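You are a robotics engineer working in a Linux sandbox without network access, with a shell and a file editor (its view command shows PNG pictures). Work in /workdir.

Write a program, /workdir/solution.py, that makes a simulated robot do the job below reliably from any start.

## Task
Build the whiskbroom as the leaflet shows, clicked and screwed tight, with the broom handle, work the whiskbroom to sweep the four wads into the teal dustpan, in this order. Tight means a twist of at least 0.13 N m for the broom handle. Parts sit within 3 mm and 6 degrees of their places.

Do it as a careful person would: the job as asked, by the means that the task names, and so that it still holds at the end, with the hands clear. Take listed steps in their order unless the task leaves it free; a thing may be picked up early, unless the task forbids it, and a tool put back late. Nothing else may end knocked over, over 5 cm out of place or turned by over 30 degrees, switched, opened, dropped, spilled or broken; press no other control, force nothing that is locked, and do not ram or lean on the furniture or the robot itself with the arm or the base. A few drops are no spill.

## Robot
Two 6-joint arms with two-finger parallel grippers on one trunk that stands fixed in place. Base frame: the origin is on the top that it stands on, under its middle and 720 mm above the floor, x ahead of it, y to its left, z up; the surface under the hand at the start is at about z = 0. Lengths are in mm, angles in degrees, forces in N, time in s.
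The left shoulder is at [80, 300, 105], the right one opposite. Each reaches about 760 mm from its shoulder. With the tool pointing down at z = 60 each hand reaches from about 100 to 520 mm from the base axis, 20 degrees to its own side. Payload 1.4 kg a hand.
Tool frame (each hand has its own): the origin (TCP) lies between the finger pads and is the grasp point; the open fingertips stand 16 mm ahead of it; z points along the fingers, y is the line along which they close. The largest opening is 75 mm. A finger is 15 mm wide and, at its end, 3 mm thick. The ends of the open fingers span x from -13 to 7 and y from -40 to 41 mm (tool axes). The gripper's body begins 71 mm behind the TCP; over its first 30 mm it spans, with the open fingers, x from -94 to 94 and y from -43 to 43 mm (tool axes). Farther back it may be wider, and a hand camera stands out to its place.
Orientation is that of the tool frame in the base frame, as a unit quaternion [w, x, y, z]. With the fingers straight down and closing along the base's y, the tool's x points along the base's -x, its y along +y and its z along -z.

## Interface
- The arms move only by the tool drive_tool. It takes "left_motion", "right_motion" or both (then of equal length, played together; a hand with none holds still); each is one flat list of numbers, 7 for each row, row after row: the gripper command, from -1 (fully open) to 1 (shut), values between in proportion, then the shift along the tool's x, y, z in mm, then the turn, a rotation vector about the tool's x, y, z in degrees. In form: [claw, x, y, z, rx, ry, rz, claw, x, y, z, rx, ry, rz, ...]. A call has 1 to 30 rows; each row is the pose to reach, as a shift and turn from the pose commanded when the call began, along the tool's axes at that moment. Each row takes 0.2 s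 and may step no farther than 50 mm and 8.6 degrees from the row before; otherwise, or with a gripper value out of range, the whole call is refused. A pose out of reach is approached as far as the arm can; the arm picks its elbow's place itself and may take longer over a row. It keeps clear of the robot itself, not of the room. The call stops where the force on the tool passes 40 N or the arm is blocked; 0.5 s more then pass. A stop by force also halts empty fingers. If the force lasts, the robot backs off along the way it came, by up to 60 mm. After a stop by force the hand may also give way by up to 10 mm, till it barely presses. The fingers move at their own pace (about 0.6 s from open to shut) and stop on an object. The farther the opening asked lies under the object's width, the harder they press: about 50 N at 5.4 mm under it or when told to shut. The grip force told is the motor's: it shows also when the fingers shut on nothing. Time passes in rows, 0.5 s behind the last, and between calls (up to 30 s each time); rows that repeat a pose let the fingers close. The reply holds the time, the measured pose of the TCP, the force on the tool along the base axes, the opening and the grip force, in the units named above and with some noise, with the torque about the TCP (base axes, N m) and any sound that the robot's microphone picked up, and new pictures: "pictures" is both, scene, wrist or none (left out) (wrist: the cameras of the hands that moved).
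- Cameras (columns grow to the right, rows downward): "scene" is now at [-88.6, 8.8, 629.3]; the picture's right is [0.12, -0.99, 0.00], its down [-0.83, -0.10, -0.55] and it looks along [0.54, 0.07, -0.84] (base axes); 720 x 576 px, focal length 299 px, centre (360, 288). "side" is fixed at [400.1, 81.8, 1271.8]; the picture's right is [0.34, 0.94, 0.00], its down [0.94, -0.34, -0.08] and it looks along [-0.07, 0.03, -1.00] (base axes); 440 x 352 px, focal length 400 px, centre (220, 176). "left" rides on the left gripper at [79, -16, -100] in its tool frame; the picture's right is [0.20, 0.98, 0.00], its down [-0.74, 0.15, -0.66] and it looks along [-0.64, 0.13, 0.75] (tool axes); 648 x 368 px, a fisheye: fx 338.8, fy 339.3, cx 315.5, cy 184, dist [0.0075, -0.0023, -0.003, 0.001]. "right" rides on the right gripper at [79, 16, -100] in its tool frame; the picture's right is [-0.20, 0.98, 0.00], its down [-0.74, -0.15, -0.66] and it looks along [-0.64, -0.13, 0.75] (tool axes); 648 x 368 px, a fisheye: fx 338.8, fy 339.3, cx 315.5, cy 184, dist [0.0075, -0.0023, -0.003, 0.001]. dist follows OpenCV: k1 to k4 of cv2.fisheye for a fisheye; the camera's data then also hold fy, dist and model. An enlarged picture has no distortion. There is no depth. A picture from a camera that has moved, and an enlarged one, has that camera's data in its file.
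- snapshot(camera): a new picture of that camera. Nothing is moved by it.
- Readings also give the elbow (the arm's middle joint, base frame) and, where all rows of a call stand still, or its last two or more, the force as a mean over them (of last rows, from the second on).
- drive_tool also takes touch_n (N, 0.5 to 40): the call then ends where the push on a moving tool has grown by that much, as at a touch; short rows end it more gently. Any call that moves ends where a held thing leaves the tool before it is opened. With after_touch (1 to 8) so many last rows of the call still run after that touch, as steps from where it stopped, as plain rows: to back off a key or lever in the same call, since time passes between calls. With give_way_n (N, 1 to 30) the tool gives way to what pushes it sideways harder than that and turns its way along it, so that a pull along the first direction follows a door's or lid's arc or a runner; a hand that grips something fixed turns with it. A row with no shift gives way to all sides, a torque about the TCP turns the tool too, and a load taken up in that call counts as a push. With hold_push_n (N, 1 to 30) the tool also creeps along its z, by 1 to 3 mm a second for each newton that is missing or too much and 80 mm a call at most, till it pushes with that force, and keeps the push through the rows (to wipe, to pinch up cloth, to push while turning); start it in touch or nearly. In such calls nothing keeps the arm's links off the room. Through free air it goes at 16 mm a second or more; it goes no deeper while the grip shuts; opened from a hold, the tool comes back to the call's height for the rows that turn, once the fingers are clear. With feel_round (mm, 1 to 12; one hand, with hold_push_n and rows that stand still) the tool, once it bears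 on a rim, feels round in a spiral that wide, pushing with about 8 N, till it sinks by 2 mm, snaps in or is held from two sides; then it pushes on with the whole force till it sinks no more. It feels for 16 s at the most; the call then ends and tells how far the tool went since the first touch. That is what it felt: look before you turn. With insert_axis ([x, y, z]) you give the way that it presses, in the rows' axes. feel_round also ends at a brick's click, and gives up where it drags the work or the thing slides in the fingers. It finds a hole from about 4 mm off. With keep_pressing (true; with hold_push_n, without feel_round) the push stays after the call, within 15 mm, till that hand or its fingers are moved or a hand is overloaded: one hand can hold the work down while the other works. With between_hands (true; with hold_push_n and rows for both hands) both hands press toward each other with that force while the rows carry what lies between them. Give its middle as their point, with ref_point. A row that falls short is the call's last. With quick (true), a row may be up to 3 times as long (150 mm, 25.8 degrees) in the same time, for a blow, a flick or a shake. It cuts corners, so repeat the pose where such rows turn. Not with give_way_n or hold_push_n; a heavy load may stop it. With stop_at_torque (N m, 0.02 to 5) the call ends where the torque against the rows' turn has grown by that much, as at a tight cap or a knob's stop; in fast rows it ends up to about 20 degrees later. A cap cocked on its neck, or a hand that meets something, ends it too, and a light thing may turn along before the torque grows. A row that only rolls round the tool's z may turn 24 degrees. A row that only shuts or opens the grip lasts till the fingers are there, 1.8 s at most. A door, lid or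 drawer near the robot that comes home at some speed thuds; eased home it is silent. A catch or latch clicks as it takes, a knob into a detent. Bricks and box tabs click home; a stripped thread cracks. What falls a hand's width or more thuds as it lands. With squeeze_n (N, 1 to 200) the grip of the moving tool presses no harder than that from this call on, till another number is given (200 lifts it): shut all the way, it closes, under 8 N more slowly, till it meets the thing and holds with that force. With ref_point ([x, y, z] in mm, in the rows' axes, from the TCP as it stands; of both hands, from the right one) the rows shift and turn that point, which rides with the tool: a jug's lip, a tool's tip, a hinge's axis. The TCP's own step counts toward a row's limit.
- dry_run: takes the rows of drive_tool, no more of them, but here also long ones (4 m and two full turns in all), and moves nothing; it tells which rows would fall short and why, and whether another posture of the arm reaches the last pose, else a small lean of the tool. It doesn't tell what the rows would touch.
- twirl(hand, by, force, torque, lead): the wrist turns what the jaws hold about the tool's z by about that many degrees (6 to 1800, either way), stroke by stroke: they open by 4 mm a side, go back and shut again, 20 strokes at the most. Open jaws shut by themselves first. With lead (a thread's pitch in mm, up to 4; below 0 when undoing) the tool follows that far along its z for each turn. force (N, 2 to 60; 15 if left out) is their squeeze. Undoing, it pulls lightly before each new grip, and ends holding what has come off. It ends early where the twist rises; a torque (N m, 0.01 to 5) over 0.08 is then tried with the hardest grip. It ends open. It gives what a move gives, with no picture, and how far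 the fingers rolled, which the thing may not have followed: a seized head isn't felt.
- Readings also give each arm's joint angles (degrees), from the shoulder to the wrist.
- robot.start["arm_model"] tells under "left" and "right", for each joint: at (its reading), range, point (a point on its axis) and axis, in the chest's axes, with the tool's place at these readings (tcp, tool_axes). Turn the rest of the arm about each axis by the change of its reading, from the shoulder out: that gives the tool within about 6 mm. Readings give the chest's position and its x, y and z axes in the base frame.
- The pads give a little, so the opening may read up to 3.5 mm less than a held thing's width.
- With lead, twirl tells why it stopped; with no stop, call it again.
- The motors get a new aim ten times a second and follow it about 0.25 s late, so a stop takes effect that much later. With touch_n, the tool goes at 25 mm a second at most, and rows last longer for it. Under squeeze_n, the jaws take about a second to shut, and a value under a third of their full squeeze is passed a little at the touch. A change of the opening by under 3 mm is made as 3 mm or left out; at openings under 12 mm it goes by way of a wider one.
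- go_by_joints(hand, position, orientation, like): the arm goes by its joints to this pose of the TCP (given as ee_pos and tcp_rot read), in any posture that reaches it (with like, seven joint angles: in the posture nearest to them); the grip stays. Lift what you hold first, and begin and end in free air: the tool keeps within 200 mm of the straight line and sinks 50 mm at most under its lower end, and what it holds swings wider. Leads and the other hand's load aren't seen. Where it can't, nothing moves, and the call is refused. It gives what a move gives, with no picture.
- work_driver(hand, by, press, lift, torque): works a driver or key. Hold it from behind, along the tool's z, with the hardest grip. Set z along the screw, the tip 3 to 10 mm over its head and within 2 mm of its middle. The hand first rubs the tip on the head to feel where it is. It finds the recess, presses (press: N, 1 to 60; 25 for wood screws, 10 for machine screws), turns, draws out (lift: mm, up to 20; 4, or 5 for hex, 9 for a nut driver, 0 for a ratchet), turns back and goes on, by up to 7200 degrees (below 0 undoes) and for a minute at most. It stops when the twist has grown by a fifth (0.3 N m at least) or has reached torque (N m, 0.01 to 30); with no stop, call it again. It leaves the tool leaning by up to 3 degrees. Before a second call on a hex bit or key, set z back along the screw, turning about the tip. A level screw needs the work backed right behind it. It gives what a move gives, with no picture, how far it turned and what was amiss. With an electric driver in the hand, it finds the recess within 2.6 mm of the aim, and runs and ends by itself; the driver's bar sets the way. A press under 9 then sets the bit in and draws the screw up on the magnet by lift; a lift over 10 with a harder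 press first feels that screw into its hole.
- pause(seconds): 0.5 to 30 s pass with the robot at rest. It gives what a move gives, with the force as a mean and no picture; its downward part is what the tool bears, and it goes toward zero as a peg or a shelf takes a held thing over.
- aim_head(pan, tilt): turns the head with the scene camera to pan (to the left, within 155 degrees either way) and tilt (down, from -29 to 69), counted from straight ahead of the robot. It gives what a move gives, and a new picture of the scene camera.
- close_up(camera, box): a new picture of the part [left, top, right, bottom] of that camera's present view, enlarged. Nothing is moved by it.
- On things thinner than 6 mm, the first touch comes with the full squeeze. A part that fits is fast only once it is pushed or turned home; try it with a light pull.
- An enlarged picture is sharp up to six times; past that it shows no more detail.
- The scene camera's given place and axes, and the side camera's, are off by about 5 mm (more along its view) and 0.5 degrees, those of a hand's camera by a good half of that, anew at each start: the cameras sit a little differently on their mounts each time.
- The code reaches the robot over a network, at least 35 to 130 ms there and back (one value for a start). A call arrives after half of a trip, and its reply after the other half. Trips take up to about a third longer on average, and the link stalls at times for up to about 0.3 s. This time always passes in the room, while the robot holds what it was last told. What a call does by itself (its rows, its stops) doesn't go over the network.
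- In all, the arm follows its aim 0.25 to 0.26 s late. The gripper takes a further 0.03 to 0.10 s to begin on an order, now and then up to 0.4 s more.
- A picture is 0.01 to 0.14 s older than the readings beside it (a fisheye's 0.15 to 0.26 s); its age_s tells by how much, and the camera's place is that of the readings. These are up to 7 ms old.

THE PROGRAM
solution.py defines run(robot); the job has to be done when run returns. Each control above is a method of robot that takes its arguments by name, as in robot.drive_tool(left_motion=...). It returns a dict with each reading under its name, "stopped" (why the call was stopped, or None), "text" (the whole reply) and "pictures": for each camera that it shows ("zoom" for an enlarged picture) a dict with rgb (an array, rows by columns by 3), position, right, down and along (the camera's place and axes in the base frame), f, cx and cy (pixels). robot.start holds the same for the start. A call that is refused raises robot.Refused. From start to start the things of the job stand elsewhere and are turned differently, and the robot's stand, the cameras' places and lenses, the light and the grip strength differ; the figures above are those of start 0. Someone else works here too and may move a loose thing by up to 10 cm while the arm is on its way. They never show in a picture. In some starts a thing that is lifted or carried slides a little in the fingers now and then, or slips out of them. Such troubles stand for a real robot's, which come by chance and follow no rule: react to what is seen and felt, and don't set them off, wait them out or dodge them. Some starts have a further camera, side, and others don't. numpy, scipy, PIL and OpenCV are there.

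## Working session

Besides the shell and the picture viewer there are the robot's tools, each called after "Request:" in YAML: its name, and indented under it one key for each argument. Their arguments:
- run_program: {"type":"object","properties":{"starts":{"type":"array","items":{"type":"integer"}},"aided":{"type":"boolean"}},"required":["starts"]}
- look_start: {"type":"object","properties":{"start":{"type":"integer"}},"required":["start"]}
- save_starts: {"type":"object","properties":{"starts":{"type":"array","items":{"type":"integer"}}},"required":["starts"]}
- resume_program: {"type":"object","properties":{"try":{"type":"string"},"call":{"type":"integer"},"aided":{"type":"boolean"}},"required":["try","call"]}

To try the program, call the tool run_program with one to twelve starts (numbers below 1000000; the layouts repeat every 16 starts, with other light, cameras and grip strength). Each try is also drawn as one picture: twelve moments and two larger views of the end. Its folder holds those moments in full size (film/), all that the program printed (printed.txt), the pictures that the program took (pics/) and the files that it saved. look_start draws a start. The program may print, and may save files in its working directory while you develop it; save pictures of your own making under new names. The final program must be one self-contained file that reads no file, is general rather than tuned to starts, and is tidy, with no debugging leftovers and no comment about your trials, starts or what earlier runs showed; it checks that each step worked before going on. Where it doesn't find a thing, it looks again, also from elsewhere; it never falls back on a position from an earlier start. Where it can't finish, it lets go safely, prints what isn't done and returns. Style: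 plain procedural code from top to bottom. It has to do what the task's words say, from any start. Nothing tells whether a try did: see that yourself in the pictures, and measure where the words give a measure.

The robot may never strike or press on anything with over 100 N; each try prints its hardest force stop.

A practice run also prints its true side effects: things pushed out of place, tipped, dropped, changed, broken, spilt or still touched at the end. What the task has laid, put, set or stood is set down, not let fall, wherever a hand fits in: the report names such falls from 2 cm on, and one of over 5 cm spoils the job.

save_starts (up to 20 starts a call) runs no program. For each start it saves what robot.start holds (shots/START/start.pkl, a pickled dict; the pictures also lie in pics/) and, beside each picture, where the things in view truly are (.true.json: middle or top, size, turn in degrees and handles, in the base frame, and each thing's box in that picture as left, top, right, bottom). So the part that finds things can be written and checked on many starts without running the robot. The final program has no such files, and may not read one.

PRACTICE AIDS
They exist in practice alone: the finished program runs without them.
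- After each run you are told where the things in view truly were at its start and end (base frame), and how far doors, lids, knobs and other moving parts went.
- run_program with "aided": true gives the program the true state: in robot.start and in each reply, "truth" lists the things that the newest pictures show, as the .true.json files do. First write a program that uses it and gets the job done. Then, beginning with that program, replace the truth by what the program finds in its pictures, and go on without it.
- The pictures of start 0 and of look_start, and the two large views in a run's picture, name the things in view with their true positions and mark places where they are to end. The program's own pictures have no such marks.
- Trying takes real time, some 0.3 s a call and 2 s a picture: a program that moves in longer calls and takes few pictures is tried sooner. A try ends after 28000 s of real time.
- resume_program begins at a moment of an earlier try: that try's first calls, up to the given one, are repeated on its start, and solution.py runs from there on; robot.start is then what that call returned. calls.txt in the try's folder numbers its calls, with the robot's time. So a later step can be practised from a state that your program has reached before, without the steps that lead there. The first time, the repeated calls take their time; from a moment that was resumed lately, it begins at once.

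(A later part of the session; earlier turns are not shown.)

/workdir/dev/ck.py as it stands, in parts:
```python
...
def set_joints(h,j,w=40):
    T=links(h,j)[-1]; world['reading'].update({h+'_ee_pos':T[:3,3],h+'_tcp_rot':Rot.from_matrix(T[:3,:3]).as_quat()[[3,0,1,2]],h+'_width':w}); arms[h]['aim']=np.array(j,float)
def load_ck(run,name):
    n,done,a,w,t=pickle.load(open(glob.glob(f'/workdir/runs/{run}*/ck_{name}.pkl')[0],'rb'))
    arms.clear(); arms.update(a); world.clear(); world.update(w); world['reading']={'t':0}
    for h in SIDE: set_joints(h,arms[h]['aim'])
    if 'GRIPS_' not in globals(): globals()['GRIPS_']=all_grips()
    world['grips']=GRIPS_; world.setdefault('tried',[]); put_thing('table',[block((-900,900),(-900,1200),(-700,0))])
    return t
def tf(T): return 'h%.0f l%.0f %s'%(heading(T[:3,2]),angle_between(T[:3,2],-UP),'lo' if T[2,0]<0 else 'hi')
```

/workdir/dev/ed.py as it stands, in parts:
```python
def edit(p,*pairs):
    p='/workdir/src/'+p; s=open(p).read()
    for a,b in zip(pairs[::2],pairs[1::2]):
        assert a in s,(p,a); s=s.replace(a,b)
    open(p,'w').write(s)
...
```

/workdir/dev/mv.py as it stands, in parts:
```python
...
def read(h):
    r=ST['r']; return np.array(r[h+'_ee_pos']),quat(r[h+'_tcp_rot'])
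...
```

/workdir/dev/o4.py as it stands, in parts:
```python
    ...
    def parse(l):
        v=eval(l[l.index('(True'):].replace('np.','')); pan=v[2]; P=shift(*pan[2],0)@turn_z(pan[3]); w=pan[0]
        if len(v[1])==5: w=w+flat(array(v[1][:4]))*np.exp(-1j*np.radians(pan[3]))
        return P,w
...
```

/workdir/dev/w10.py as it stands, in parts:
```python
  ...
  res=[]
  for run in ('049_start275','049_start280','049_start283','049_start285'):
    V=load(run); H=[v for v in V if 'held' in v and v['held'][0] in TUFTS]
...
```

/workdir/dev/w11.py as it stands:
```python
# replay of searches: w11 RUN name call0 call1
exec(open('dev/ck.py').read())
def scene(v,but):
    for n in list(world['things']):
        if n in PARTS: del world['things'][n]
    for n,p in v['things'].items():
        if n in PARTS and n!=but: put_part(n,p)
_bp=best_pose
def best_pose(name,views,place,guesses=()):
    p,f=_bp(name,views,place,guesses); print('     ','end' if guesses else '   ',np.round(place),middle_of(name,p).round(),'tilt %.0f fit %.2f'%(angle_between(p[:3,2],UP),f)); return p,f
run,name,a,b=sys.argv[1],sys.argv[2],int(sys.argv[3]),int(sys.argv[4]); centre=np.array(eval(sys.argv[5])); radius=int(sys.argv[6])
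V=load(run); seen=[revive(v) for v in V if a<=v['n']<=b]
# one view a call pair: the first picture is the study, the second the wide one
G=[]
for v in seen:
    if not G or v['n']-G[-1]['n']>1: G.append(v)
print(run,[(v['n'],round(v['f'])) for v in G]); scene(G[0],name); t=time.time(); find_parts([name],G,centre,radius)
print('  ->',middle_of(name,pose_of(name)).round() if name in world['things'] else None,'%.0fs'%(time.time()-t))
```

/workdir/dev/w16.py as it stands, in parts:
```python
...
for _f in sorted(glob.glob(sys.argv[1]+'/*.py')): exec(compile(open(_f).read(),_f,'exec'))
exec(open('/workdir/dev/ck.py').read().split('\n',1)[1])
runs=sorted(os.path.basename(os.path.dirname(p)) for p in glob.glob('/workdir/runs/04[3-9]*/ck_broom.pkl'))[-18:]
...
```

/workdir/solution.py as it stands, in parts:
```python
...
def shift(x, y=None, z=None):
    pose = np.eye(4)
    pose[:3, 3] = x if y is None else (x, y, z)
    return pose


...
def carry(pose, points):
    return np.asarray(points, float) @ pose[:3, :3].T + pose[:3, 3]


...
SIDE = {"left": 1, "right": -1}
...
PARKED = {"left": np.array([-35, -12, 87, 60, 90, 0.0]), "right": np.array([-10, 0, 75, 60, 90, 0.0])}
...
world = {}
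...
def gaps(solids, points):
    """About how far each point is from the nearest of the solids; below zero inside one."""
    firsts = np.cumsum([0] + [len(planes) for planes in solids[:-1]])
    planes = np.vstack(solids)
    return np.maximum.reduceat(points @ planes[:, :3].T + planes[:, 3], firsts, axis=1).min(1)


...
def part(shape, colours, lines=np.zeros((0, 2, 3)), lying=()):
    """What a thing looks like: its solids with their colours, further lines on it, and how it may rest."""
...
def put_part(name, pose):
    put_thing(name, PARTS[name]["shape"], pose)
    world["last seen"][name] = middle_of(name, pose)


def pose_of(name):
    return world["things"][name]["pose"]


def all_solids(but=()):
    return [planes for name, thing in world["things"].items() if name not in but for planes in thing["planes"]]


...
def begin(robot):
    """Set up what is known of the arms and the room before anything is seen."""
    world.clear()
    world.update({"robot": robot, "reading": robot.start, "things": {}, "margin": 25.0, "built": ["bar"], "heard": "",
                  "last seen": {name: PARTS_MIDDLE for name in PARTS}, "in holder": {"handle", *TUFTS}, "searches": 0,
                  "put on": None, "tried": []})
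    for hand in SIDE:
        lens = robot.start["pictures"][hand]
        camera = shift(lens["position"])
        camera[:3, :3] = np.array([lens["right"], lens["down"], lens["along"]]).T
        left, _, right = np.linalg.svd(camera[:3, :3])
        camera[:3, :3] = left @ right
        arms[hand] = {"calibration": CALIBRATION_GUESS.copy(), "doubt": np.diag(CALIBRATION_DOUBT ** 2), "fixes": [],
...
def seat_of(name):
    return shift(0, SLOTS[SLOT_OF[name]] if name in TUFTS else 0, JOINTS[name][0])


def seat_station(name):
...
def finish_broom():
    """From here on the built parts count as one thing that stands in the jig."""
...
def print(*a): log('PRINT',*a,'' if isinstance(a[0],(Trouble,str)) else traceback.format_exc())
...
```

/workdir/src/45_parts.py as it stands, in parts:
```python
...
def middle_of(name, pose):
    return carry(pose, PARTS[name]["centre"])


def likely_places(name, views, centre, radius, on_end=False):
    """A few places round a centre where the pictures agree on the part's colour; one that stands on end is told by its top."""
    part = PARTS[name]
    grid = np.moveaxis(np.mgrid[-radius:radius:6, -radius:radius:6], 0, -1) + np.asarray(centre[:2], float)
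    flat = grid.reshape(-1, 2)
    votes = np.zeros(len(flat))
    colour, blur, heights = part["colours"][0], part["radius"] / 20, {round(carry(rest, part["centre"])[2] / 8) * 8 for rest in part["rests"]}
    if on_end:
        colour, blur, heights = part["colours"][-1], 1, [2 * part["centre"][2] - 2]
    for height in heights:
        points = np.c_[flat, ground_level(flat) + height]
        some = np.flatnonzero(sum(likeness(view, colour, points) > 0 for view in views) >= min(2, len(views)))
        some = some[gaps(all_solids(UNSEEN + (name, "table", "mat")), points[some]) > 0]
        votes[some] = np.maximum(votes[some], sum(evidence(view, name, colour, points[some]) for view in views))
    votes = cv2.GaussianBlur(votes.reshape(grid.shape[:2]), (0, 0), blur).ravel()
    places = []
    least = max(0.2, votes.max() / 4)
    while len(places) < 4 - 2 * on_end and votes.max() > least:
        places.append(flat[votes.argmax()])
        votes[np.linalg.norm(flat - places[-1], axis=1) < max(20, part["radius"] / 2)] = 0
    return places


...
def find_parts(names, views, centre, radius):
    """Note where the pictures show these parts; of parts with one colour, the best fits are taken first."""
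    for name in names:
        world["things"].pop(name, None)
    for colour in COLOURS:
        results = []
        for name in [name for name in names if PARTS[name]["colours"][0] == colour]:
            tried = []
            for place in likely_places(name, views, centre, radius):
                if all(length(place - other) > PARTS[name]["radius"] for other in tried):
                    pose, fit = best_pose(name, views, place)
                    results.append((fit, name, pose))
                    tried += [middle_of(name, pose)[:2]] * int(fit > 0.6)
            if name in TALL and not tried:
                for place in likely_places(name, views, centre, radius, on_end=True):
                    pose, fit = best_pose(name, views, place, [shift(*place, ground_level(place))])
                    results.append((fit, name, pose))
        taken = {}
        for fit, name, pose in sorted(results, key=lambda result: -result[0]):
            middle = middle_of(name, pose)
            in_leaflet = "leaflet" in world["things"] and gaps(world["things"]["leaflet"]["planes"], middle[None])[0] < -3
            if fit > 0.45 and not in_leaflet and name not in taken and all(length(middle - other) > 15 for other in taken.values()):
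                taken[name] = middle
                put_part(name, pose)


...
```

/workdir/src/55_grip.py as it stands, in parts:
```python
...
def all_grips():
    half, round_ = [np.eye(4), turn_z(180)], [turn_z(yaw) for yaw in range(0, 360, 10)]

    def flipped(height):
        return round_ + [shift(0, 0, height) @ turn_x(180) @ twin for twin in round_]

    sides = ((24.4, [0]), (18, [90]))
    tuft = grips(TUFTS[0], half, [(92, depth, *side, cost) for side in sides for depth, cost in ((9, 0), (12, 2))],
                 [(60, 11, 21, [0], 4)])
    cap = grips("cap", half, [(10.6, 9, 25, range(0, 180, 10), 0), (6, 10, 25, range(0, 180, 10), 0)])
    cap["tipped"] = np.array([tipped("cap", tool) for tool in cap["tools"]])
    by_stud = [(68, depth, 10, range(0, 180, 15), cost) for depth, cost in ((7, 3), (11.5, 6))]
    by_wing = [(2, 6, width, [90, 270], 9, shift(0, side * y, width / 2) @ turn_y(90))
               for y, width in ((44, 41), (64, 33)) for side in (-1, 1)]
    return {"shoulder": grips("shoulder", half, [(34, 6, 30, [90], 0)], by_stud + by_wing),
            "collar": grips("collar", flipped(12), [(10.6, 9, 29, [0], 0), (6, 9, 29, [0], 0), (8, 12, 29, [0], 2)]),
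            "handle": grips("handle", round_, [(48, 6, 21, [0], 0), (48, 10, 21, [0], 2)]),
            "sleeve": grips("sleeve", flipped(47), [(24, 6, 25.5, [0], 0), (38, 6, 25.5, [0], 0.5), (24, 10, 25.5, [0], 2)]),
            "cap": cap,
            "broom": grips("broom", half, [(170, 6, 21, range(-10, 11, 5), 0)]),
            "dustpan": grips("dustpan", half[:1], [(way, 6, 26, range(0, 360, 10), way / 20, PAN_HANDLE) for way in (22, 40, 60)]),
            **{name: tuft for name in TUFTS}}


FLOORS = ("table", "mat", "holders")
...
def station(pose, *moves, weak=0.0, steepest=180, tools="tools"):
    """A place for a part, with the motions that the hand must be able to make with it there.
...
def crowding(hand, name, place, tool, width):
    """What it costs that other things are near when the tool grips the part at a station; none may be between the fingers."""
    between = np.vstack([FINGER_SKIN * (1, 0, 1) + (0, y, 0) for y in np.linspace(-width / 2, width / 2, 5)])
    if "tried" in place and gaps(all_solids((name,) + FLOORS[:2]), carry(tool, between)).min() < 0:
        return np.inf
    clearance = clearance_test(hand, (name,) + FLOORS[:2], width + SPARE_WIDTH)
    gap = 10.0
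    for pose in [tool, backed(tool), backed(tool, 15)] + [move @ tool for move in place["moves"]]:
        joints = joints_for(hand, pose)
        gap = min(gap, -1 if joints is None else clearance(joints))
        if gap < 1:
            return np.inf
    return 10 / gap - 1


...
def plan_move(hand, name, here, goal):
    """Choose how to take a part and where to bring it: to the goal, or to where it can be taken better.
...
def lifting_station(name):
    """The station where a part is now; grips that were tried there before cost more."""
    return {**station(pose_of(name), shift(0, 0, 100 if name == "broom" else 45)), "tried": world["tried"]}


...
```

```bash
cd /workdir && cat > /tmp/e1.py <<'EOF'
exec(open('/workdir/dev/ed.py').read())
edit('55_grip.py','''gaps(all_solids((name,) + FLOORS[:2]), carry(tool, between))''','''gaps(all_solids((name, *FLOORS[:2], *world["built"])), carry(tool, between))''',
'at a station; none may be between the fingers."""','at a station; no stray one may be between the fingers."""')
edit('45_parts.py','''    colour, blur, heights = part["colours"][0], part["radius"] / 20, {round(carry(rest, part["centre"])[2] / 8) * 8 for rest in part["rests"]}
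''','''    colour, blur = part["colours"][0], part["radius"] / 20
    heights = {round(carry(rest, part["centre"])[2] / 8) * 8 for rest in part["rests"]}
''','''            in_leaflet = "leaflet" in world["things"] and gaps(world["things"]["leaflet"]["planes"], middle[None])[0] < -3
            if fit > 0.45 and not in_leaflet and name not in taken''','''            if colour == "white" and "leaflet" in world["things"] and gaps(world["things"]["leaflet"]["planes"], middle[None])[0] < -3:
                continue
            if fit > 0.45 and name not in taken''','''    """Note where the pictures show these parts; of parts with one colour, the best fits are taken first."""
''','''    """Note where the pictures show these parts; of parts with one colour, the best fits are taken first.

    A white find within the leaflet is its paper.
    """
''')
EOF
python /tmp/e1.py; grep -n '"built"' src/*.py | cut -c1-140; ./mk e10; python dev/names.py; cat > dev/w20.py <<'EOF'
import sys,pickle,glob,json,time,os
import numpy as np
np.set_printoptions(precision=2,suppress=True,linewidth=170)
for _f in sorted(glob.glob(sys.argv[1]+'/*.py')): exec(compile(open(_f).read(),_f,'exec'))
exec(open('/workdir/dev/ck.py').read().split('\n',1)[1])
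def show(run,h,name,goal):
    for s in SIDE: set_joints(s,PARKED[s],40)
    try: tool,w,pose,at,c=plan_move(h,name,lifting_station(name),goal); r=(tf(tool),float(w),middle_of(name,pose).round(),bool(at),round(c,1))
    except Trouble as e: r=[e]
    print(run,name,h,*r,flush=True)
for run in ('049_start280','049_start283','049_start285'):
    for ck,name in (('shoulder','collar'),('collar','handle'),('handle','sleeve'),('sleeve','cap')):
        load_ck(run,ck); put_part(name,shift(0,0,4)@seat_of(name)); world['in holder'].discard(name); show(run,'right',name,seat_station(name))
    load_ck(run,'cap'); finish_broom(); show(run,'left','broom',station(shift(-200,450,90)))
    if 'dustpan' in world['things']: show(run,'left','dustpan',station(shift(0,0,30)@pose_of('dustpan')))
EOF
(python dev/w20.py v/src_047 > /tmp/o1 2>&1 & python dev/w20.py src > /tmp/o2 2>&1; wait); diff /tmp/o1 /tmp/o2 && cat /tmp/o2; python dev/w11.py 053_start259 handle 651 661 '(-29,-112)' 250 | tail -1; cat src/*.py > solution.py; python -c "
import ast;ast.parse(open('solution.py').read())"; python -m pyflakes solution.py 2>/dev/null | head; grep -n 'truth\|open(\|pickle\|log(' solution.py | grep -v np.log | head; head -30 solution.py
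```

```text
src/40_see.py:226:    bar_shows = "bar" in world["built"] and "shoulder" not in world["built"]
src/55_grip.py:110:    if "tried" in place and gaps(all_solids((name, *FLOORS[:2], *world["built"])), carry(tool, between)).min() < 0:
src/60_start.py:10:    world.update({"robot": robot, "reading": robot.start, "things": {}, "margin": 25.0, "built": ["bar"], "heard": "",
src/70_fetch.py:268:        study(OTHER[hand], joint, radius, 260 if staying else 210, sight, slack=15, but=world["built"])
src/70_fetch.py:283:        built = {name: start @ pose_of(name) for name in world["built"]}
src/70_fetch.py:288:    if fits[0][0] < 0.6 and "shoulder" in world["built"]:
src/70_fetch.py:546:    world["built"].append(name)
src/90_run.py:69:    for name in world["built"]:
src/90_run.py:73:    world["built"], world["put on"] = [], None
049_start280 collar right h40 l66 lo 29.0 [ -0.   0. 161.] True 2.8
049_start280 handle right h40 l69 lo 21.0 [ -0.  -0. 225.] True 4.8
049_start280 sleeve right h40 l81 lo 25.5 [  0.   0. 251.] True 3.0
049_start280 cap right h40 l63 lo 25.0 [  0.   0. 281.] True 7.1
049_start280 broom left h10 l63 lo 21.0 [-200.  450.  233.] True 7.0
049_start283 collar right h40 l60 lo 29.0 [  0.  -0. 161.] True 2.8
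049_start283 handle right h40 l63 lo 21.0 [  0.   0. 225.] True 4.5
049_start283 sleeve right h40 l75 lo 25.5 [ -0.   0. 251.] True 3.0
049_start283 cap right h40 l60 lo 25.0 [  0.   0. 281.] True 4.4
049_start283 broom left h5 l66 lo 21.0 [-200.  450.  233.] True 6.8
049_start285 collar right h40 l54 lo 29.0 [ -0.  -0. 161.] True 2.9
049_start285 handle right h40 l66 lo 21.0 [  0.  -0. 225.] True 4.6
049_start285 sleeve right h40 l72 lo 25.5 [ -0.  -0. 251.] True 3.2
049_start285 cap right h40 l60 lo 25.0 [  0.   0. 281.] True 4.5
049_start285 broom left h5 l69 lo 21.0 [-200.  450.  233.] True 7.1
  -> None 6s
"""Build the whiskbroom in its jig and sweep the wads into the dustpan.

Lengths are in mm and angles in degrees. A pose is a 4 x 4 matrix. All places are
kept in the kit's frame: its origin is on the table under the middle of the jig,
x points away from the robot, y along the bristle bar to the left, and z up.
Each arm learns where it truly is in that frame from its own camera's pictures.
"""
import math
from itertools import product

import cv2
import numpy as np
from scipy.ndimage import minimum_filter1d
from scipy.optimize import least_squares
from scipy.spatial import ConvexHull
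from scipy.spatial.distance import cdist


class Trouble(Exception):
    """A step could not be done; the message says which."""


class NoView(Trouble):
    """A camera could not be brought to where it sees a place."""


# What ends an attempt at a step: a trouble, or a calculation that breaks down on odd data.
SETBACKS = (Trouble, ArithmeticError, LookupError, ValueError)
```

```bash
cd /workdir && python - <<'EOF'
import numpy as np
A={};B={}
exec(open('v/final_047.py').read(),A); exec(open('solution.py').read(),B)
a,b=A['all_grips'](),B['all_grips']()
for n in a:
    k=len(a[n]['tools']); print(n,k,len(b[n]['tools']),all(np.allclose(a[n][f],b[n][f][:len(a[n][f])]) for f in a[n]))
EOF
cp solution.py v/final_056.py; rm -rf v/src_056; cp -r src v/src_056
```

```text
shoulder 1607 2039 True
collar 267 267 True
handle 173 173 True
sleeve 267 267 True
cap 3204 3204 True
broom 264 264 True
dustpan 5158 5158 True
tuft 1 415 415 True
tuft 2 415 415 True
tuft 3 415 415 True
tuft 4 415 415 True
tuft 5 415 415 True
tuft 6 415 415 True
```

Request:
run_program:
  starts: [288,289,290,291,292,293,294,295,296,297,298,299]
  aided: false

```text
start 288: the program ran to its end; ended at 1317 s after 648 calls; force stops 0; side effects: none; picture: runs/056_start288/film.png
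truly, at the start (base frame, mm): bristle bar middle [395.0, 41.0, 95.0], turned -92.0 degrees; broom collar middle [467.0, -158.0, 6.0], turned -95.0 degrees; grip sleeve middle [232.0, -142.0, 33.0], turned 127.0 degrees; bristle tuft middle [362.0, 317.0, 58.0], turned -92.0 degrees; bristle tuft middle [361.0, 257.0, 58.0], turned -92.0 degrees; bristle tuft middle [359.0, 197.0, 58.0], turned -92.0 degrees; bristle tuft middle [252.0, 320.0, 58.0], turned -92.0 degrees; bristle tuft middle [251.0, 260.0, 58.0], turned -92.0 degrees; bristle tuft middle [249.0, 200.0, 58.0], turned -92.0 degrees; broom shoulder middle [374.0, -171.0, 47.0], turned -92.0 degrees; broom handle middle [294.0, -146.0, 67.0], turned -92.0 degrees; hanging cap middle [268.0, -225.0, 22.0], turned 65.0 degrees; teal dustpan middle [491.0, 615.0, 32.0], turned -93.0 degrees; orange tissue wad middle [304.0, 438.0, 13.0], turned 167.0 degrees; small yellow t-shirt middle [606.0, 229.0, 32.0], its own corners (two of the hem, then the upper outer ends) [[527.0, 225.0, 1.0], [599.0, 233.0, 1.0], [655.0, 131.0, 1.0], [551.0, 306.0, 1.0]], the middle of its top edge [690.0, 206.0, 5.0], 21% lying open; whiskbroom leaflet middle [601.0, -145.0, 133.0], turned -88.0 degrees
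truly, at the end (base frame, mm): bristle bar middle [302.0, 41.0, 25.0], turned 148.0 degrees; broom collar middle [267.0, -15.0, 23.0], turned 148.0 degrees; grip sleeve middle [220.0, -91.0, 22.0], turned -46.0 degrees; bristle tuft middle [372.0, 34.0, 25.0], turned 148.0 degrees; bristle tuft middle [350.0, 47.0, 25.0], turned 148.0 degrees; bristle tuft middle [328.0, 60.0, 25.0], turned 148.0 degrees; bristle tuft middle [263.0, 101.0, 25.0], turned 148.0 degrees; bristle tuft middle [285.0, 87.0, 25.0], turned 148.0 degrees; bristle tuft middle [307.0, 74.0, 25.0], turned 148.0 degrees; broom shoulder middle [278.0, 4.0, 24.0], turned 148.0 degrees; broom handle middle [234.0, -69.0, 22.0], turned -32.0 degrees; hanging cap middle [200.0, -123.0, 21.0], turned -32.0 degrees; teal dustpan middle [505.0, 481.0, 32.0], turned 179.0 degrees; green tissue wad middle [454.0, 512.0, 17.0], turned 1.0 degrees; red tissue wad middle [449.0, 467.0, 17.0], turned 49.0 degrees; purple tissue wad middle [458.0, 545.0, 18.0], turned 82.0 degrees
The broom is built and all four wads are in the dustpan.

start 289: the program ran to its end; ended at 1379 s after 702 calls; force stops 0; side effects: none; picture: runs/056_start289/film.png
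truly, at the start (base frame, mm): bristle bar middle [392.0, 36.0, 95.0], turned -89.0 degrees; broom collar middle [246.0, -154.0, 15.0], turned -104.0 degrees; grip sleeve middle [458.0, -228.0, 24.0], turned -178.0 degrees; bristle tuft middle [348.0, 311.0, 58.0], turned -89.0 degrees; bristle tuft middle [349.0, 251.0, 58.0], turned -89.0 degrees; bristle tuft middle [350.0, 191.0, 58.0], turned -89.0 degrees; bristle tuft middle [238.0, 309.0, 58.0], turned -89.0 degrees; bristle tuft middle [239.0, 249.0, 58.0], turned -89.0 degrees; bristle tuft middle [240.0, 189.0, 58.0], turned -89.0 degrees; broom shoulder middle [381.0, -177.0, 47.0], turned -89.0 degrees; broom handle middle [300.0, -155.0, 67.0], turned -89.0 degrees; hanging cap middle [253.0, -307.0, 13.0], turned -16.0 degrees; teal dustpan middle [514.0, 498.0, 32.0], turned -180.0 degrees; orange tissue wad middle [340.0, 446.0, 13.0], turned 157.0 degrees; red tissue wad middle [263.0, 437.0, 13.0], turned 15.0 degrees; small yellow t-shirt middle [606.0, 229.0, 32.0], its own corners (two of the hem, then the upper outer ends) [[527.0, 225.0, 1.0], [599.0, 233.0, 1.0], [655.0, 131.0, 1.0], [551.0, 306.0, 1.0]], the middle of its top edge [690.0, 206.0, 5.0], 21% lying open
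truly, at the end (base frame, mm): bristle bar middle [211.0, -32.0, 24.0], turned -30.0 degrees; broom collar middle [244.0, 26.0, 23.0], turned -30.0 degrees; grip sleeve middle [289.0, 104.0, 22.0], turned -21.0 degrees; bristle tuft middle [141.0, -26.0, 25.0], turned -30.0 degrees; bristle tuft middle [163.0, -39.0, 25.0], turned -30.0 degrees; bristle tuft middle [185.0, -52.0, 25.0], turned -30.0 degrees; bristle tuft middle [252.0, -90.0, 25.0], turned -30.0 degrees; bristle tuft middle [229.0, -77.0, 25.0], turned -30.0 degrees; bristle tuft middle [207.0, -64.0, 25.0], turned -30.0 degrees; broom shoulder middle [233.0, 7.0, 24.0], turned -30.0 degrees; broom handle middle [276.0, 81.0, 23.0], turned 150.0 degrees; hanging cap middle [307.0, 136.0, 22.0], turned 150.0 degrees; teal dustpan middle [514.0, 498.0, 32.0], turned -180.0 degrees; red tissue wad middle [470.0, 497.0, 17.0], turned -80.0 degrees; green tissue wad middle [467.0, 536.0, 18.0], turned 51.0 degrees; orange tissue wad middle [474.0, 458.0, 17.0], turned 167.0 degrees
The broom is built and all four wads are in the dustpan.

start 290: the program ran to its end; ended at 1287 s after 604 calls; force stops 0; side effects: none; picture: runs/056_start290/film.png
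truly, at the start (base frame, mm): bristle bar middle [365.0, 40.0, 95.0], turned -90.0 degrees; broom collar middle [418.0, -165.0, 6.0], turned -141.0 degrees; grip sleeve middle [197.0, -178.0, 33.0], turned -138.0 degrees; bristle tuft middle [325.0, 315.0, 58.0], turned -90.0 degrees; bristle tuft middle [325.0, 255.0, 58.0], turned -90.0 degrees; bristle tuft middle [325.0, 195.0, 58.0], turned -90.0 degrees; bristle tuft middle [215.0, 315.0, 58.0], turned -90.0 degrees; bristle tuft middle [215.0, 255.0, 58.0], turned -90.0 degrees; bristle tuft middle [215.0, 195.0, 58.0], turned -90.0 degrees; broom shoulder middle [350.0, -173.0, 47.0], turned -90.0 degrees; broom handle middle [270.0, -150.0, 67.0], turned -90.0 degrees; hanging cap middle [335.0, -289.0, 13.0], turned -55.0 degrees; teal dustpan middle [466.0, 480.0, 32.0], turned 176.0 degrees; small yellow t-shirt middle [556.0, 229.0, 32.0], its own corners (two of the hem, then the upper outer ends) [[477.0, 225.0, 1.0], [549.0, 233.0, 1.0], [605.0, 131.0, 1.0], [501.0, 306.0, 1.0]], the middle of its top edge [640.0, 206.0, 5.0], 21% lying open; whiskbroom leaflet middle [553.0, -160.0, 133.0], turned -90.0 degrees; orange tissue wad middle [273.0, 424.0, 13.0], turned 143.0 degrees
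truly, at the end (base frame, mm): bristle bar middle [186.0, -26.0, 24.0], turned -31.0 degrees; broom collar middle [220.0, 31.0, 23.0], turned -30.0 degrees; grip sleeve middle [266.0, 108.0, 22.0], turned 146.0 degrees; bristle tuft middle [116.0, -19.0, 25.0], turned -31.0 degrees; bristle tuft middle [138.0, -32.0, 25.0], turned -31.0 degrees; bristle tuft middle [160.0, -45.0, 25.0], turned -31.0 degrees; bristle tuft middle [225.0, -84.0, 25.0], turned -31.0 degrees; bristle tuft middle [204.0, -71.0, 25.0], turned -31.0 degrees; bristle tuft middle [182.0, -58.0, 25.0], turned -31.0 degrees; broom shoulder middle [209.0, 12.0, 24.0], turned -31.0 degrees; broom handle middle [252.0, 86.0, 22.0], turned 149.0 degrees; hanging cap middle [285.0, 141.0, 21.0], turned 149.0 degrees; teal dustpan middle [466.0, 480.0, 32.0], turned 176.0 degrees; red tissue wad middle [413.0, 471.0, 17.0], turned 46.0 degrees; purple tissue wad middle [426.0, 502.0, 18.0], turned -57.0 degrees; orange tissue wad middle [419.0, 432.0, 17.0], turned 88.0 degrees
The broom is built and all four wads are in the dustpan.

start 291: the program ran to its end; ended at 1307 s after 645 calls; force stops 0; side effects: none; picture: runs/056_start291/film.png
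truly, at the start (base frame, mm): bristle bar middle [432.0, 39.0, 95.0], turned -91.0 degrees; broom collar middle [286.0, -171.0, 15.0], turned -57.0 degrees; grip sleeve middle [365.0, -240.0, 33.0], turned 150.0 degrees; bristle tuft middle [397.0, 314.0, 58.0], turned -91.0 degrees; bristle tuft middle [396.0, 254.0, 58.0], turned -91.0 degrees; bristle tuft middle [395.0, 194.0, 58.0], turned -91.0 degrees; bristle tuft middle [288.0, 317.0, 58.0], turned -91.0 degrees; bristle tuft middle [286.0, 257.0, 58.0], turned -91.0 degrees; bristle tuft middle [285.0, 197.0, 58.0], turned -91.0 degrees; broom shoulder middle [435.0, -205.0, 23.0], turned 94.0 degrees; broom handle middle [333.0, -149.0, 67.0], turned -91.0 degrees; hanging cap middle [276.0, -287.0, 9.0], turned -160.0 degrees; teal dustpan middle [557.0, 549.0, 32.0], turned 97.0 degrees; orange tissue wad middle [364.0, 452.0, 13.0], turned 167.0 degrees; red tissue wad middle [288.0, 438.0, 13.0], turned 27.0 degrees; green tissue wad middle [295.0, 512.0, 13.0], turned 8.0 degrees
truly, at the end (base frame, mm): bristle bar middle [250.0, -25.0, 24.0], turned -32.0 degrees; broom collar middle [285.0, 31.0, 24.0], turned -33.0 degrees; grip sleeve middle [332.0, 107.0, 22.0], turned 146.0 degrees; bristle tuft middle [180.0, -17.0, 25.0], turned -32.0 degrees; bristle tuft middle [202.0, -30.0, 25.0], turned -32.0 degrees; bristle tuft middle [223.0, -44.0, 25.0], turned -32.0 degrees; bristle tuft middle [288.0, -84.0, 25.0], turned -32.0 degrees; bristle tuft middle [266.0, -71.0, 25.0], turned -32.0 degrees; bristle tuft middle [245.0, -57.0, 25.0], turned -32.0 degrees; broom shoulder middle [273.0, 13.0, 24.0], turned 148.0 degrees; broom handle middle [319.0, 85.0, 22.0], turned 148.0 degrees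; hanging cap middle [352.0, 139.0, 21.0], turned -32.0 degrees; teal dustpan middle [549.0, 484.0, 32.0], turned -180.0 degrees; green tissue wad middle [502.0, 512.0, 17.0], turned 8.0 degrees; red tissue wad middle [497.0, 439.0, 17.0], turned 51.0 degrees; orange tissue wad middle [506.0, 475.0, 17.0], turned -155.0 degrees
The broom is built and all four wads are in the dustpan.

start 292: the program ran to its end; ended at 1456 s after 710 calls; force stops 0; side effects: none; picture: runs/056_start292/film.png
truly, at the start (base frame, mm): bristle bar middle [448.0, 29.0, 95.0], turned -83.0 degrees; broom collar middle [506.0, -135.0, 12.0], turned -100.0 degrees; grip sleeve middle [300.0, -188.0, 33.0], turned 61.0 degrees; bristle tuft middle [374.0, 297.0, 58.0], turned -83.0 degrees; bristle tuft middle [382.0, 238.0, 58.0], turned -83.0 degrees; bristle tuft middle [389.0, 178.0, 58.0], turned -83.0 degrees; bristle tuft middle [265.0, 283.0, 58.0], turned -83.0 degrees; bristle tuft middle [272.0, 224.0, 58.0], turned -83.0 degrees; bristle tuft middle [280.0, 164.0, 58.0], turned -83.0 degrees; broom shoulder middle [460.0, -184.0, 47.0], turned -83.0 degrees; broom handle middle [378.0, -171.0, 67.0], turned -83.0 degrees; hanging cap middle [394.0, -270.0, 22.0], turned -22.0 degrees; teal dustpan middle [580.0, 451.0, 32.0], turned -176.0 degrees; orange tissue wad middle [389.0, 466.0, 13.0], turned 171.0 degrees; red tissue wad middle [294.0, 438.0, 13.0], turned -17.0 degrees; green tissue wad middle [287.0, 506.0, 13.0], turned 2.0 degrees
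truly, at the end (base frame, mm): bristle bar middle [274.0, -58.0, 24.0], turned -22.0 degrees; broom collar middle [300.0, 3.0, 23.0], turned -23.0 degrees; grip sleeve middle [333.0, 86.0, 22.0], turned 160.0 degrees; bristle tuft middle [203.0, -61.0, 24.0], turned -22.0 degrees; bristle tuft middle [227.0, -71.0, 24.0], turned -22.0 degrees; bristle tuft middle [250.0, -81.0, 25.0], turned -22.0 degrees; bristle tuft middle [321.0, -110.0, 25.0], turned -22.0 degrees; bristle tuft middle [298.0, -100.0, 25.0], turned -22.0 degrees; bristle tuft middle [274.0, -91.0, 25.0], turned -22.0 degrees; broom shoulder middle [291.0, -17.0, 24.0], turned -22.0 degrees; broom handle middle [323.0, 62.0, 23.0], turned 157.0 degrees; hanging cap middle [347.0, 121.0, 22.0], turned 158.0 degrees; teal dustpan middle [584.0, 450.0, 32.0], turned -177.0 degrees; purple tissue wad middle [529.0, 466.0, 19.0], turned 78.0 degrees; green tissue wad middle [531.0, 521.0, 15.0], turned -128.0 degrees; red tissue wad middle [536.0, 432.0, 17.0], turned -78.0 degrees
the right arm did not get through: stopped in row 9 (right hand): the arm was blocked (hand on something outside); the commanded pose is now the measured one
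The broom is built and all four wads are in the dustpan.

start 293: the program ran to its end; ended at 1345 s after 639 calls; force stops 0; side effects: none; picture: runs/056_start293/film.png
truly, at the start (base frame, mm): bristle bar middle [415.0, 40.0, 95.0], turned -90.0 degrees; broom collar middle [279.0, -319.0, 6.0], turned -38.0 degrees; grip sleeve middle [293.0, -205.0, 33.0], turned -38.0 degrees; bristle tuft middle [375.0, 315.0, 58.0], turned -90.0 degrees; bristle tuft middle [375.0, 255.0, 58.0], turned -90.0 degrees; bristle tuft middle [375.0, 195.0, 58.0], turned -90.0 degrees; bristle tuft middle [265.0, 315.0, 58.0], turned -90.0 degrees; bristle tuft middle [265.0, 255.0, 58.0], turned -90.0 degrees; bristle tuft middle [265.0, 195.0, 58.0], turned -90.0 degrees; broom shoulder middle [392.0, -272.0, 22.0], turned -101.0 degrees; broom handle middle [320.0, -150.0, 67.0], turned -90.0 degrees; hanging cap middle [231.0, -193.0, 22.0], turned -112.0 degrees; teal dustpan middle [518.0, 480.0, 32.0], turned 173.0 degrees; orange tissue wad middle [313.0, 439.0, 13.0], turned 169.0 degrees; whiskbroom leaflet middle [572.0, -154.0, 133.0], turned -88.0 degrees; red tissue wad middle [243.0, 432.0, 13.0], turned 4.0 degrees
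truly, at the end (base frame, mm): bristle bar middle [236.0, -24.0, 24.0], turned -31.0 degrees; broom collar middle [270.0, 32.0, 24.0], turned 155.0 degrees; grip sleeve middle [316.0, 109.0, 22.0], turned 152.0 degrees; bristle tuft middle [166.0, -18.0, 25.0], turned -31.0 degrees; bristle tuft middle [188.0, -31.0, 25.0], turned -31.0 degrees; bristle tuft middle [210.0, -44.0, 25.0], turned -31.0 degrees; bristle tuft middle [275.0, -83.0, 25.0], turned -31.0 degrees; bristle tuft middle [254.0, -70.0, 25.0], turned -31.0 degrees; bristle tuft middle [232.0, -57.0, 25.0], turned -31.0 degrees; broom shoulder middle [259.0, 13.0, 24.0], turned 149.0 degrees; broom handle middle [303.0, 87.0, 22.0], turned 149.0 degrees; hanging cap middle [335.0, 142.0, 21.0], turned -31.0 degrees; teal dustpan middle [518.0, 480.0, 32.0], turned 173.0 degrees; red tissue wad middle [473.0, 485.0, 17.0], turned -88.0 degrees; purple tissue wad middle [478.0, 519.0, 17.0], turned -124.0 degrees; orange tissue wad middle [473.0, 444.0, 17.0], turned 147.0 degrees
The broom is built and all four wads are in the dustpan.

start 294: the program ran to its end; ended at 1384 s after 661 calls; force stops 0; side effects: none; picture: runs/056_start294/film.png
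truly, at the start (base frame, mm): bristle bar middle [402.0, 38.0, 95.0], turned -89.0 degrees; broom collar middle [236.0, -156.0, 15.0], turned -89.0 degrees; grip sleeve middle [340.0, -225.0, 33.0], turned -168.0 degrees; bristle tuft middle [357.0, 312.0, 58.0], turned -89.0 degrees; bristle tuft middle [358.0, 252.0, 58.0], turned -89.0 degrees; bristle tuft middle [359.0, 192.0, 58.0], turned -89.0 degrees; bristle tuft middle [247.0, 310.0, 58.0], turned -89.0 degrees; bristle tuft middle [248.0, 250.0, 58.0], turned -89.0 degrees; bristle tuft middle [249.0, 190.0, 58.0], turned -89.0 degrees; broom shoulder middle [235.0, -283.0, 15.0], turned -169.0 degrees; broom handle middle [311.0, -154.0, 67.0], turned -89.0 degrees; hanging cap middle [406.0, -138.0, 22.0], turned -139.0 degrees; teal dustpan middle [531.0, 523.0, 32.0], turned -165.0 degrees; orange tissue wad middle [338.0, 445.0, 13.0], turned 174.0 degrees; red tissue wad middle [247.0, 420.0, 13.0], turned 9.0 degrees; whiskbroom leaflet middle [601.0, -188.0, 133.0], turned -91.0 degrees
truly, at the end (base frame, mm): bristle bar middle [223.0, -32.0, 24.0], turned -29.0 degrees; broom collar middle [256.0, 25.0, 23.0], turned -28.0 degrees; grip sleeve middle [298.0, 104.0, 22.0], turned -25.0 degrees; bristle tuft middle [153.0, -28.0, 25.0], turned -29.0 degrees; bristle tuft middle [175.0, -40.0, 25.0], turned -29.0 degrees; bristle tuft middle [197.0, -53.0, 25.0], turned -29.0 degrees; bristle tuft middle [264.0, -90.0, 25.0], turned -29.0 degrees; bristle tuft middle [242.0, -77.0, 25.0], turned -29.0 degrees; bristle tuft middle [220.0, -65.0, 25.0], turned -29.0 degrees; broom shoulder middle [245.0, 6.0, 24.0], turned 151.0 degrees; broom handle middle [286.0, 81.0, 22.0], turned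 151.0 degrees; hanging cap middle [317.0, 137.0, 21.0], turned -29.0 degrees; teal dustpan middle [531.0, 523.0, 32.0], turned -165.0 degrees; red tissue wad middle [494.0, 497.0, 17.0], turned 31.0 degrees; purple tissue wad middle [475.0, 567.0, 18.0], turned 10.0 degrees; green tissue wad middle [491.0, 531.0, 15.0], turned 125.0 degrees
The broom is built and all four wads are in the dustpan.

start 295: the program ran to its end; ended at 1361 s after 679 calls; force stops 0; side effects: none; picture: runs/056_start295/film.png
truly, at the start (base frame, mm): bristle bar middle [415.0, 40.0, 95.0], turned -90.0 degrees; broom collar middle [420.0, -303.0, 6.0], turned -69.0 degrees; grip sleeve middle [226.0, -138.0, 33.0], turned -157.0 degrees; bristle tuft middle [375.0, 315.0, 58.0], turned -90.0 degrees; bristle tuft middle [375.0, 255.0, 58.0], turned -90.0 degrees; bristle tuft middle [375.0, 195.0, 58.0], turned -90.0 degrees; bristle tuft middle [265.0, 315.0, 58.0], turned -90.0 degrees; bristle tuft middle [265.0, 255.0, 58.0], turned -90.0 degrees; bristle tuft middle [265.0, 195.0, 58.0], turned -90.0 degrees; broom shoulder middle [400.0, -173.0, 47.0], turned -90.0 degrees; broom handle middle [320.0, -150.0, 67.0], turned -90.0 degrees; hanging cap middle [304.0, -274.0, 17.0], turned -15.0 degrees; teal dustpan middle [518.0, 494.0, 32.0], turned 165.0 degrees; orange tissue wad middle [326.0, 440.0, 13.0], turned 163.0 degrees; small yellow t-shirt middle [606.0, 229.0, 32.0], its own corners (two of the hem, then the upper outer ends) [[527.0, 225.0, 1.0], [599.0, 233.0, 1.0], [655.0, 131.0, 1.0], [551.0, 306.0, 1.0]], the middle of its top edge [690.0, 206.0, 5.0], 21% lying open; red tissue wad middle [251.0, 443.0, 13.0], turned 13.0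 degrees
truly, at the end (base frame, mm): bristle bar middle [235.0, -26.0, 24.0], turned -31.0 degrees; broom collar middle [268.0, 31.0, 23.0], turned -31.0 degrees; grip sleeve middle [314.0, 108.0, 23.0], turned -30.0 degrees; bristle tuft middle [164.0, -20.0, 25.0], turned -31.0 degrees; bristle tuft middle [186.0, -33.0, 25.0], turned -31.0 degrees; bristle tuft middle [208.0, -46.0, 25.0], turned -31.0 degrees; bristle tuft middle [274.0, -85.0, 24.0], turned -31.0 degrees; bristle tuft middle [252.0, -72.0, 24.0], turned -31.0 degrees; bristle tuft middle [230.0, -59.0, 25.0], turned -31.0 degrees; broom shoulder middle [257.0, 12.0, 24.0], turned -31.0 degrees; broom handle middle [301.0, 85.0, 23.0], turned 149.0 degrees; hanging cap middle [333.0, 140.0, 23.0], turned 149.0 degrees; teal dustpan middle [518.0, 494.0, 32.0], turned 165.0 degrees; orange tissue wad middle [467.0, 468.0, 18.0], turned 107.0 degrees; red tissue wad middle [477.0, 444.0, 16.0], turned -129.0 degrees; purple tissue wad middle [492.0, 487.0, 18.0], turned -55.0 degrees
The broom is built and all four wads are in the dustpan.

start 296: the program ran to its end; ended at 1659 s after 804 calls; force stops 0; side effects: none; picture: runs/056_start296/film.png
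truly, at the start (base frame, mm): bristle bar middle [465.0, 40.0, 95.0], turned -90.0 degrees; broom collar middle [399.0, -291.0, 6.0], turned 135.0 degrees; grip sleeve middle [278.0, -143.0, 33.0], turned 5.0 degrees; bristle tuft middle [423.0, 318.0, 58.0], turned -90.0 degrees; bristle tuft middle [425.0, 255.0, 58.0], turned -90.0 degrees; bristle tuft middle [425.0, 195.0, 58.0], turned -90.0 degrees; bristle tuft middle [315.0, 315.0, 58.0], turned -90.0 degrees; bristle tuft middle [315.0, 256.0, 58.0], turned -90.0 degrees; bristle tuft middle [315.0, 196.0, 58.0], turned -90.0 degrees; broom shoulder middle [478.0, -187.0, 23.0], turned -93.0 degrees; broom handle middle [370.0, -150.0, 67.0], turned -90.0 degrees; hanging cap middle [342.0, -199.0, 22.0], turned 12.0 degrees; teal dustpan middle [571.0, 513.0, 32.0], turned 163.0 degrees; orange tissue wad middle [374.0, 447.0, 13.0], turned 157.0 degrees; red tissue wad middle [306.0, 460.0, 13.0], turned -6.0 degrees; purple tissue wad middle [376.0, 509.0, 14.0], turned 10.0 degrees
truly, at the end (base frame, mm): bristle bar middle [285.0, -25.0, 24.0], turned -31.0 degrees; broom collar middle [319.0, 32.0, 24.0], turned 146.0 degrees; grip sleeve middle [365.0, 109.0, 22.0], turned 150.0 degrees; bristle tuft middle [215.0, -18.0, 25.0], turned -31.0 degrees; bristle tuft middle [237.0, -31.0, 25.0], turned -31.0 degrees; bristle tuft middle [259.0, -44.0, 25.0], turned -31.0 degrees; bristle tuft middle [324.0, -84.0, 25.0], turned -31.0 degrees; bristle tuft middle [302.0, -71.0, 25.0], turned -31.0 degrees; bristle tuft middle [281.0, -57.0, 25.0], turned -31.0 degrees; broom shoulder middle [308.0, 13.0, 24.0], turned 149.0 degrees; broom handle middle [352.0, 86.0, 22.0], turned 149.0 degrees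; hanging cap middle [384.0, 141.0, 21.0], turned 149.0 degrees; teal dustpan middle [574.0, 513.0, 32.0], turned 164.0 degrees; orange tissue wad middle [515.0, 465.0, 15.0], turned 87.0 degrees; red tissue wad middle [523.0, 500.0, 17.0], turned -98.0 degrees; purple tissue wad middle [534.0, 532.0, 18.0], turned 73.0 degrees
the tuft 3 is not where it was seen
the shoulder is not where it was seen
The broom is built and all four wads are in the dustpan.

start 297: the program ran to its end; ended at 1448 s after 676 calls; force stops 0; side effects: none; picture: runs/056_start297/film.png
truly, at the start (base frame, mm): bristle bar middle [415.0, 40.0, 95.0], turned -90.0 degrees; broom collar middle [343.0, -339.0, 6.0], turned 71.0 degrees; grip sleeve middle [294.0, -259.0, 33.0], turned -36.0 degrees; bristle tuft middle [375.0, 315.0, 58.0], turned -90.0 degrees; bristle tuft middle [375.0, 255.0, 58.0], turned -90.0 degrees; bristle tuft middle [375.0, 195.0, 58.0], turned -90.0 degrees; bristle tuft middle [265.0, 315.0, 58.0], turned -90.0 degrees; bristle tuft middle [265.0, 255.0, 58.0], turned -90.0 degrees; bristle tuft middle [265.0, 195.0, 58.0], turned -90.0 degrees; broom shoulder middle [400.0, -173.0, 47.0], turned -90.0 degrees; broom handle middle [320.0, -150.0, 67.0], turned -90.0 degrees; hanging cap middle [474.0, -138.0, 12.0], turned -96.0 degrees; teal dustpan middle [518.0, 479.0, 32.0], turned 178.0 degrees; orange tissue wad middle [316.0, 443.0, 13.0], turned 171.0 degrees; small yellow t-shirt middle [606.0, 229.0, 32.0], its own corners (two of the hem, then the upper outer ends) [[527.0, 225.0, 1.0], [599.0, 233.0, 1.0], [655.0, 131.0, 1.0], [551.0, 306.0, 1.0]], the middle of its top edge [690.0, 206.0, 5.0], 21% lying open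; red tissue wad middle [233.0, 428.0, 13.0], turned 6.0 degrees
truly, at the end (base frame, mm): bristle bar middle [232.0, -26.0, 24.0], turned -30.0 degrees; broom collar middle [266.0, 31.0, 24.0], turned 149.0 degrees; grip sleeve middle [310.0, 109.0, 22.0], turned -30.0 degrees; bristle tuft middle [162.0, -20.0, 25.0], turned -30.0 degrees; bristle tuft middle [184.0, -32.0, 25.0], turned -30.0 degrees; bristle tuft middle [206.0, -45.0, 25.0], turned -30.0 degrees; bristle tuft middle [272.0, -84.0, 25.0], turned -30.0 degrees; bristle tuft middle [250.0, -71.0, 25.0], turned -30.0 degrees; bristle tuft middle [228.0, -58.0, 25.0], turned -30.0 degrees; broom shoulder middle [254.0, 13.0, 24.0], turned -30.0 degrees; broom handle middle [297.0, 86.0, 22.0], turned 149.0 degrees; hanging cap middle [330.0, 142.0, 21.0], turned 150.0 degrees; teal dustpan middle [518.0, 479.0, 32.0], turned 178.0 degrees; green tissue wad middle [474.0, 475.0, 15.0], turned 106.0 degrees; purple tissue wad middle [478.0, 523.0, 18.0], turned -68.0 degrees; red tissue wad middle [475.0, 423.0, 17.0], turned 2.0 degrees
The broom is built and all four wads are in the dustpan.

start 298: the program ran to its end; ended at 1418 s after 682 calls; force stops 0; side effects: none; picture: runs/056_start298/film.png
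truly, at the start (base frame, mm): bristle bar middle [408.0, 56.0, 95.0], turned -89.0 degrees; broom collar middle [390.0, -324.0, 6.0], turned -37.0 degrees; grip sleeve middle [465.0, -206.0, 12.0], turned 91.0 degrees; bristle tuft middle [365.0, 331.0, 58.0], turned -89.0 degrees; bristle tuft middle [366.0, 271.0, 58.0], turned -89.0 degrees; bristle tuft middle [366.0, 211.0, 58.0], turned -89.0 degrees; bristle tuft middle [255.0, 330.0, 58.0], turned -89.0 degrees; bristle tuft middle [256.0, 270.0, 58.0], turned -89.0 degrees; bristle tuft middle [256.0, 210.0, 58.0], turned -89.0 degrees; broom shoulder middle [251.0, -133.0, 23.0], turned -96.0 degrees; broom handle middle [315.0, -135.0, 67.0], turned -89.0 degrees; hanging cap middle [338.0, -350.0, 13.0], turned -75.0 degrees; teal dustpan middle [518.0, 510.0, 32.0], turned 166.0 degrees; orange tissue wad middle [327.0, 423.0, 13.0], turned 163.0 degrees; small yellow t-shirt middle [606.0, 229.0, 32.0], its own corners (two of the hem, then the upper outer ends) [[527.0, 225.0, 1.0], [599.0, 233.0, 1.0], [655.0, 131.0, 1.0], [551.0, 306.0, 1.0]], the middle of its top edge [690.0, 206.0, 5.0], 21% lying open; red tissue wad middle [235.0, 442.0, 13.0], turned -29.0 degrees
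truly, at the end (base frame, mm): bristle bar middle [317.0, 51.0, 24.0], turned 150.0 degrees; broom collar middle [284.0, -6.0, 24.0], turned -26.0 degrees; grip sleeve middle [240.0, -84.0, 22.0], turned -30.0 degrees; bristle tuft middle [388.0, 46.0, 25.0], turned 150.0 degrees; bristle tuft middle [366.0, 59.0, 25.0], turned 150.0 degrees; bristle tuft middle [343.0, 71.0, 25.0], turned 150.0 degrees; bristle tuft middle [277.0, 109.0, 25.0], turned 150.0 degrees; bristle tuft middle [299.0, 97.0, 25.0], turned 150.0 degrees; bristle tuft middle [321.0, 84.0, 25.0], turned 150.0 degrees; broom shoulder middle [295.0, 13.0, 24.0], turned -30.0 degrees; broom handle middle [253.0, -61.0, 22.0], turned -30.0 degrees; teal dustpan middle [518.0, 510.0, 32.0], turned 166.0 degrees; orange tissue wad middle [463.0, 456.0, 17.0], turned 142.0 degrees; purple tissue wad middle [471.0, 494.0, 18.0], turned -84.0 degrees; red tissue wad middle [476.0, 528.0, 17.0], turned -95.0 degrees; green tissue wad middle [483.0, 560.0, 17.0], turned -4.0 degrees
The broom is built and all four wads are in the dustpan.

start 299: the program ran to its end; ended at 1304 s after 646 calls; force stops 0; side effects: none; picture: runs/056_start299/film.png
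truly, at the start (base frame, mm): bristle bar middle [448.0, -8.0, 95.0], turned -93.0 degrees; broom collar middle [275.0, -251.0, 15.0], turned 21.0 degrees; grip sleeve middle [422.0, -350.0, 24.0], turned -143.0 degrees; bristle tuft middle [421.0, 269.0, 58.0], turned -93.0 degrees; bristle tuft middle [419.0, 209.0, 58.0], turned -93.0 degrees; bristle tuft middle [416.0, 149.0, 58.0], turned -93.0 degrees; bristle tuft middle [312.0, 274.0, 58.0], turned -93.0 degrees; bristle tuft middle [309.0, 214.0, 58.0], turned -93.0 degrees; bristle tuft middle [306.0, 155.0, 58.0], turned -93.0 degrees; broom shoulder middle [437.0, -206.0, 23.0], turned -121.0 degrees; broom handle middle [344.0, -193.0, 67.0], turned -93.0 degrees; hanging cap middle [332.0, -313.0, 18.0], turned 48.0 degrees; teal dustpan middle [577.0, 426.0, 32.0], turned -177.0 degrees; orange tissue wad middle [377.0, 406.0, 13.0], turned 156.0 degrees; red tissue wad middle [290.0, 414.0, 13.0], turned 9.0 degrees; purple tissue wad middle [374.0, 475.0, 14.0], turned -18.0 degrees
truly, at the end (base frame, mm): bristle bar middle [265.0, -65.0, 24.0], turned -33.0 degrees; broom collar middle [302.0, -10.0, 23.0], turned 147.0 degrees; grip sleeve middle [350.0, 65.0, 22.0], turned -33.0 degrees; bristle tuft middle [195.0, -55.0, 25.0], turned -33.0 degrees; bristle tuft middle [216.0, -69.0, 25.0], turned -33.0 degrees; bristle tuft middle [238.0, -83.0, 25.0], turned -33.0 degrees; bristle tuft middle [302.0, -125.0, 25.0], turned -33.0 degrees; bristle tuft middle [280.0, -111.0, 25.0], turned -33.0 degrees; bristle tuft middle [259.0, -97.0, 25.0], turned -33.0 degrees; broom shoulder middle [289.0, -28.0, 24.0], turned 147.0 degrees; broom handle middle [336.0, 43.0, 22.0], turned 146.0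 degrees; hanging cap middle [371.0, 97.0, 21.0], turned -33.0 degrees; teal dustpan middle [579.0, 426.0, 32.0], turned -176.0 degrees; whiskbroom leaflet middle [642.0, -260.0, 133.0], turned -86.0 degrees; purple tissue wad middle [532.0, 479.0, 18.0], turned -9.0 degrees; green tissue wad middle [531.0, 444.0, 18.0], turned 56.0 degrees
The broom is built and all four wads are in the dustpan.
```

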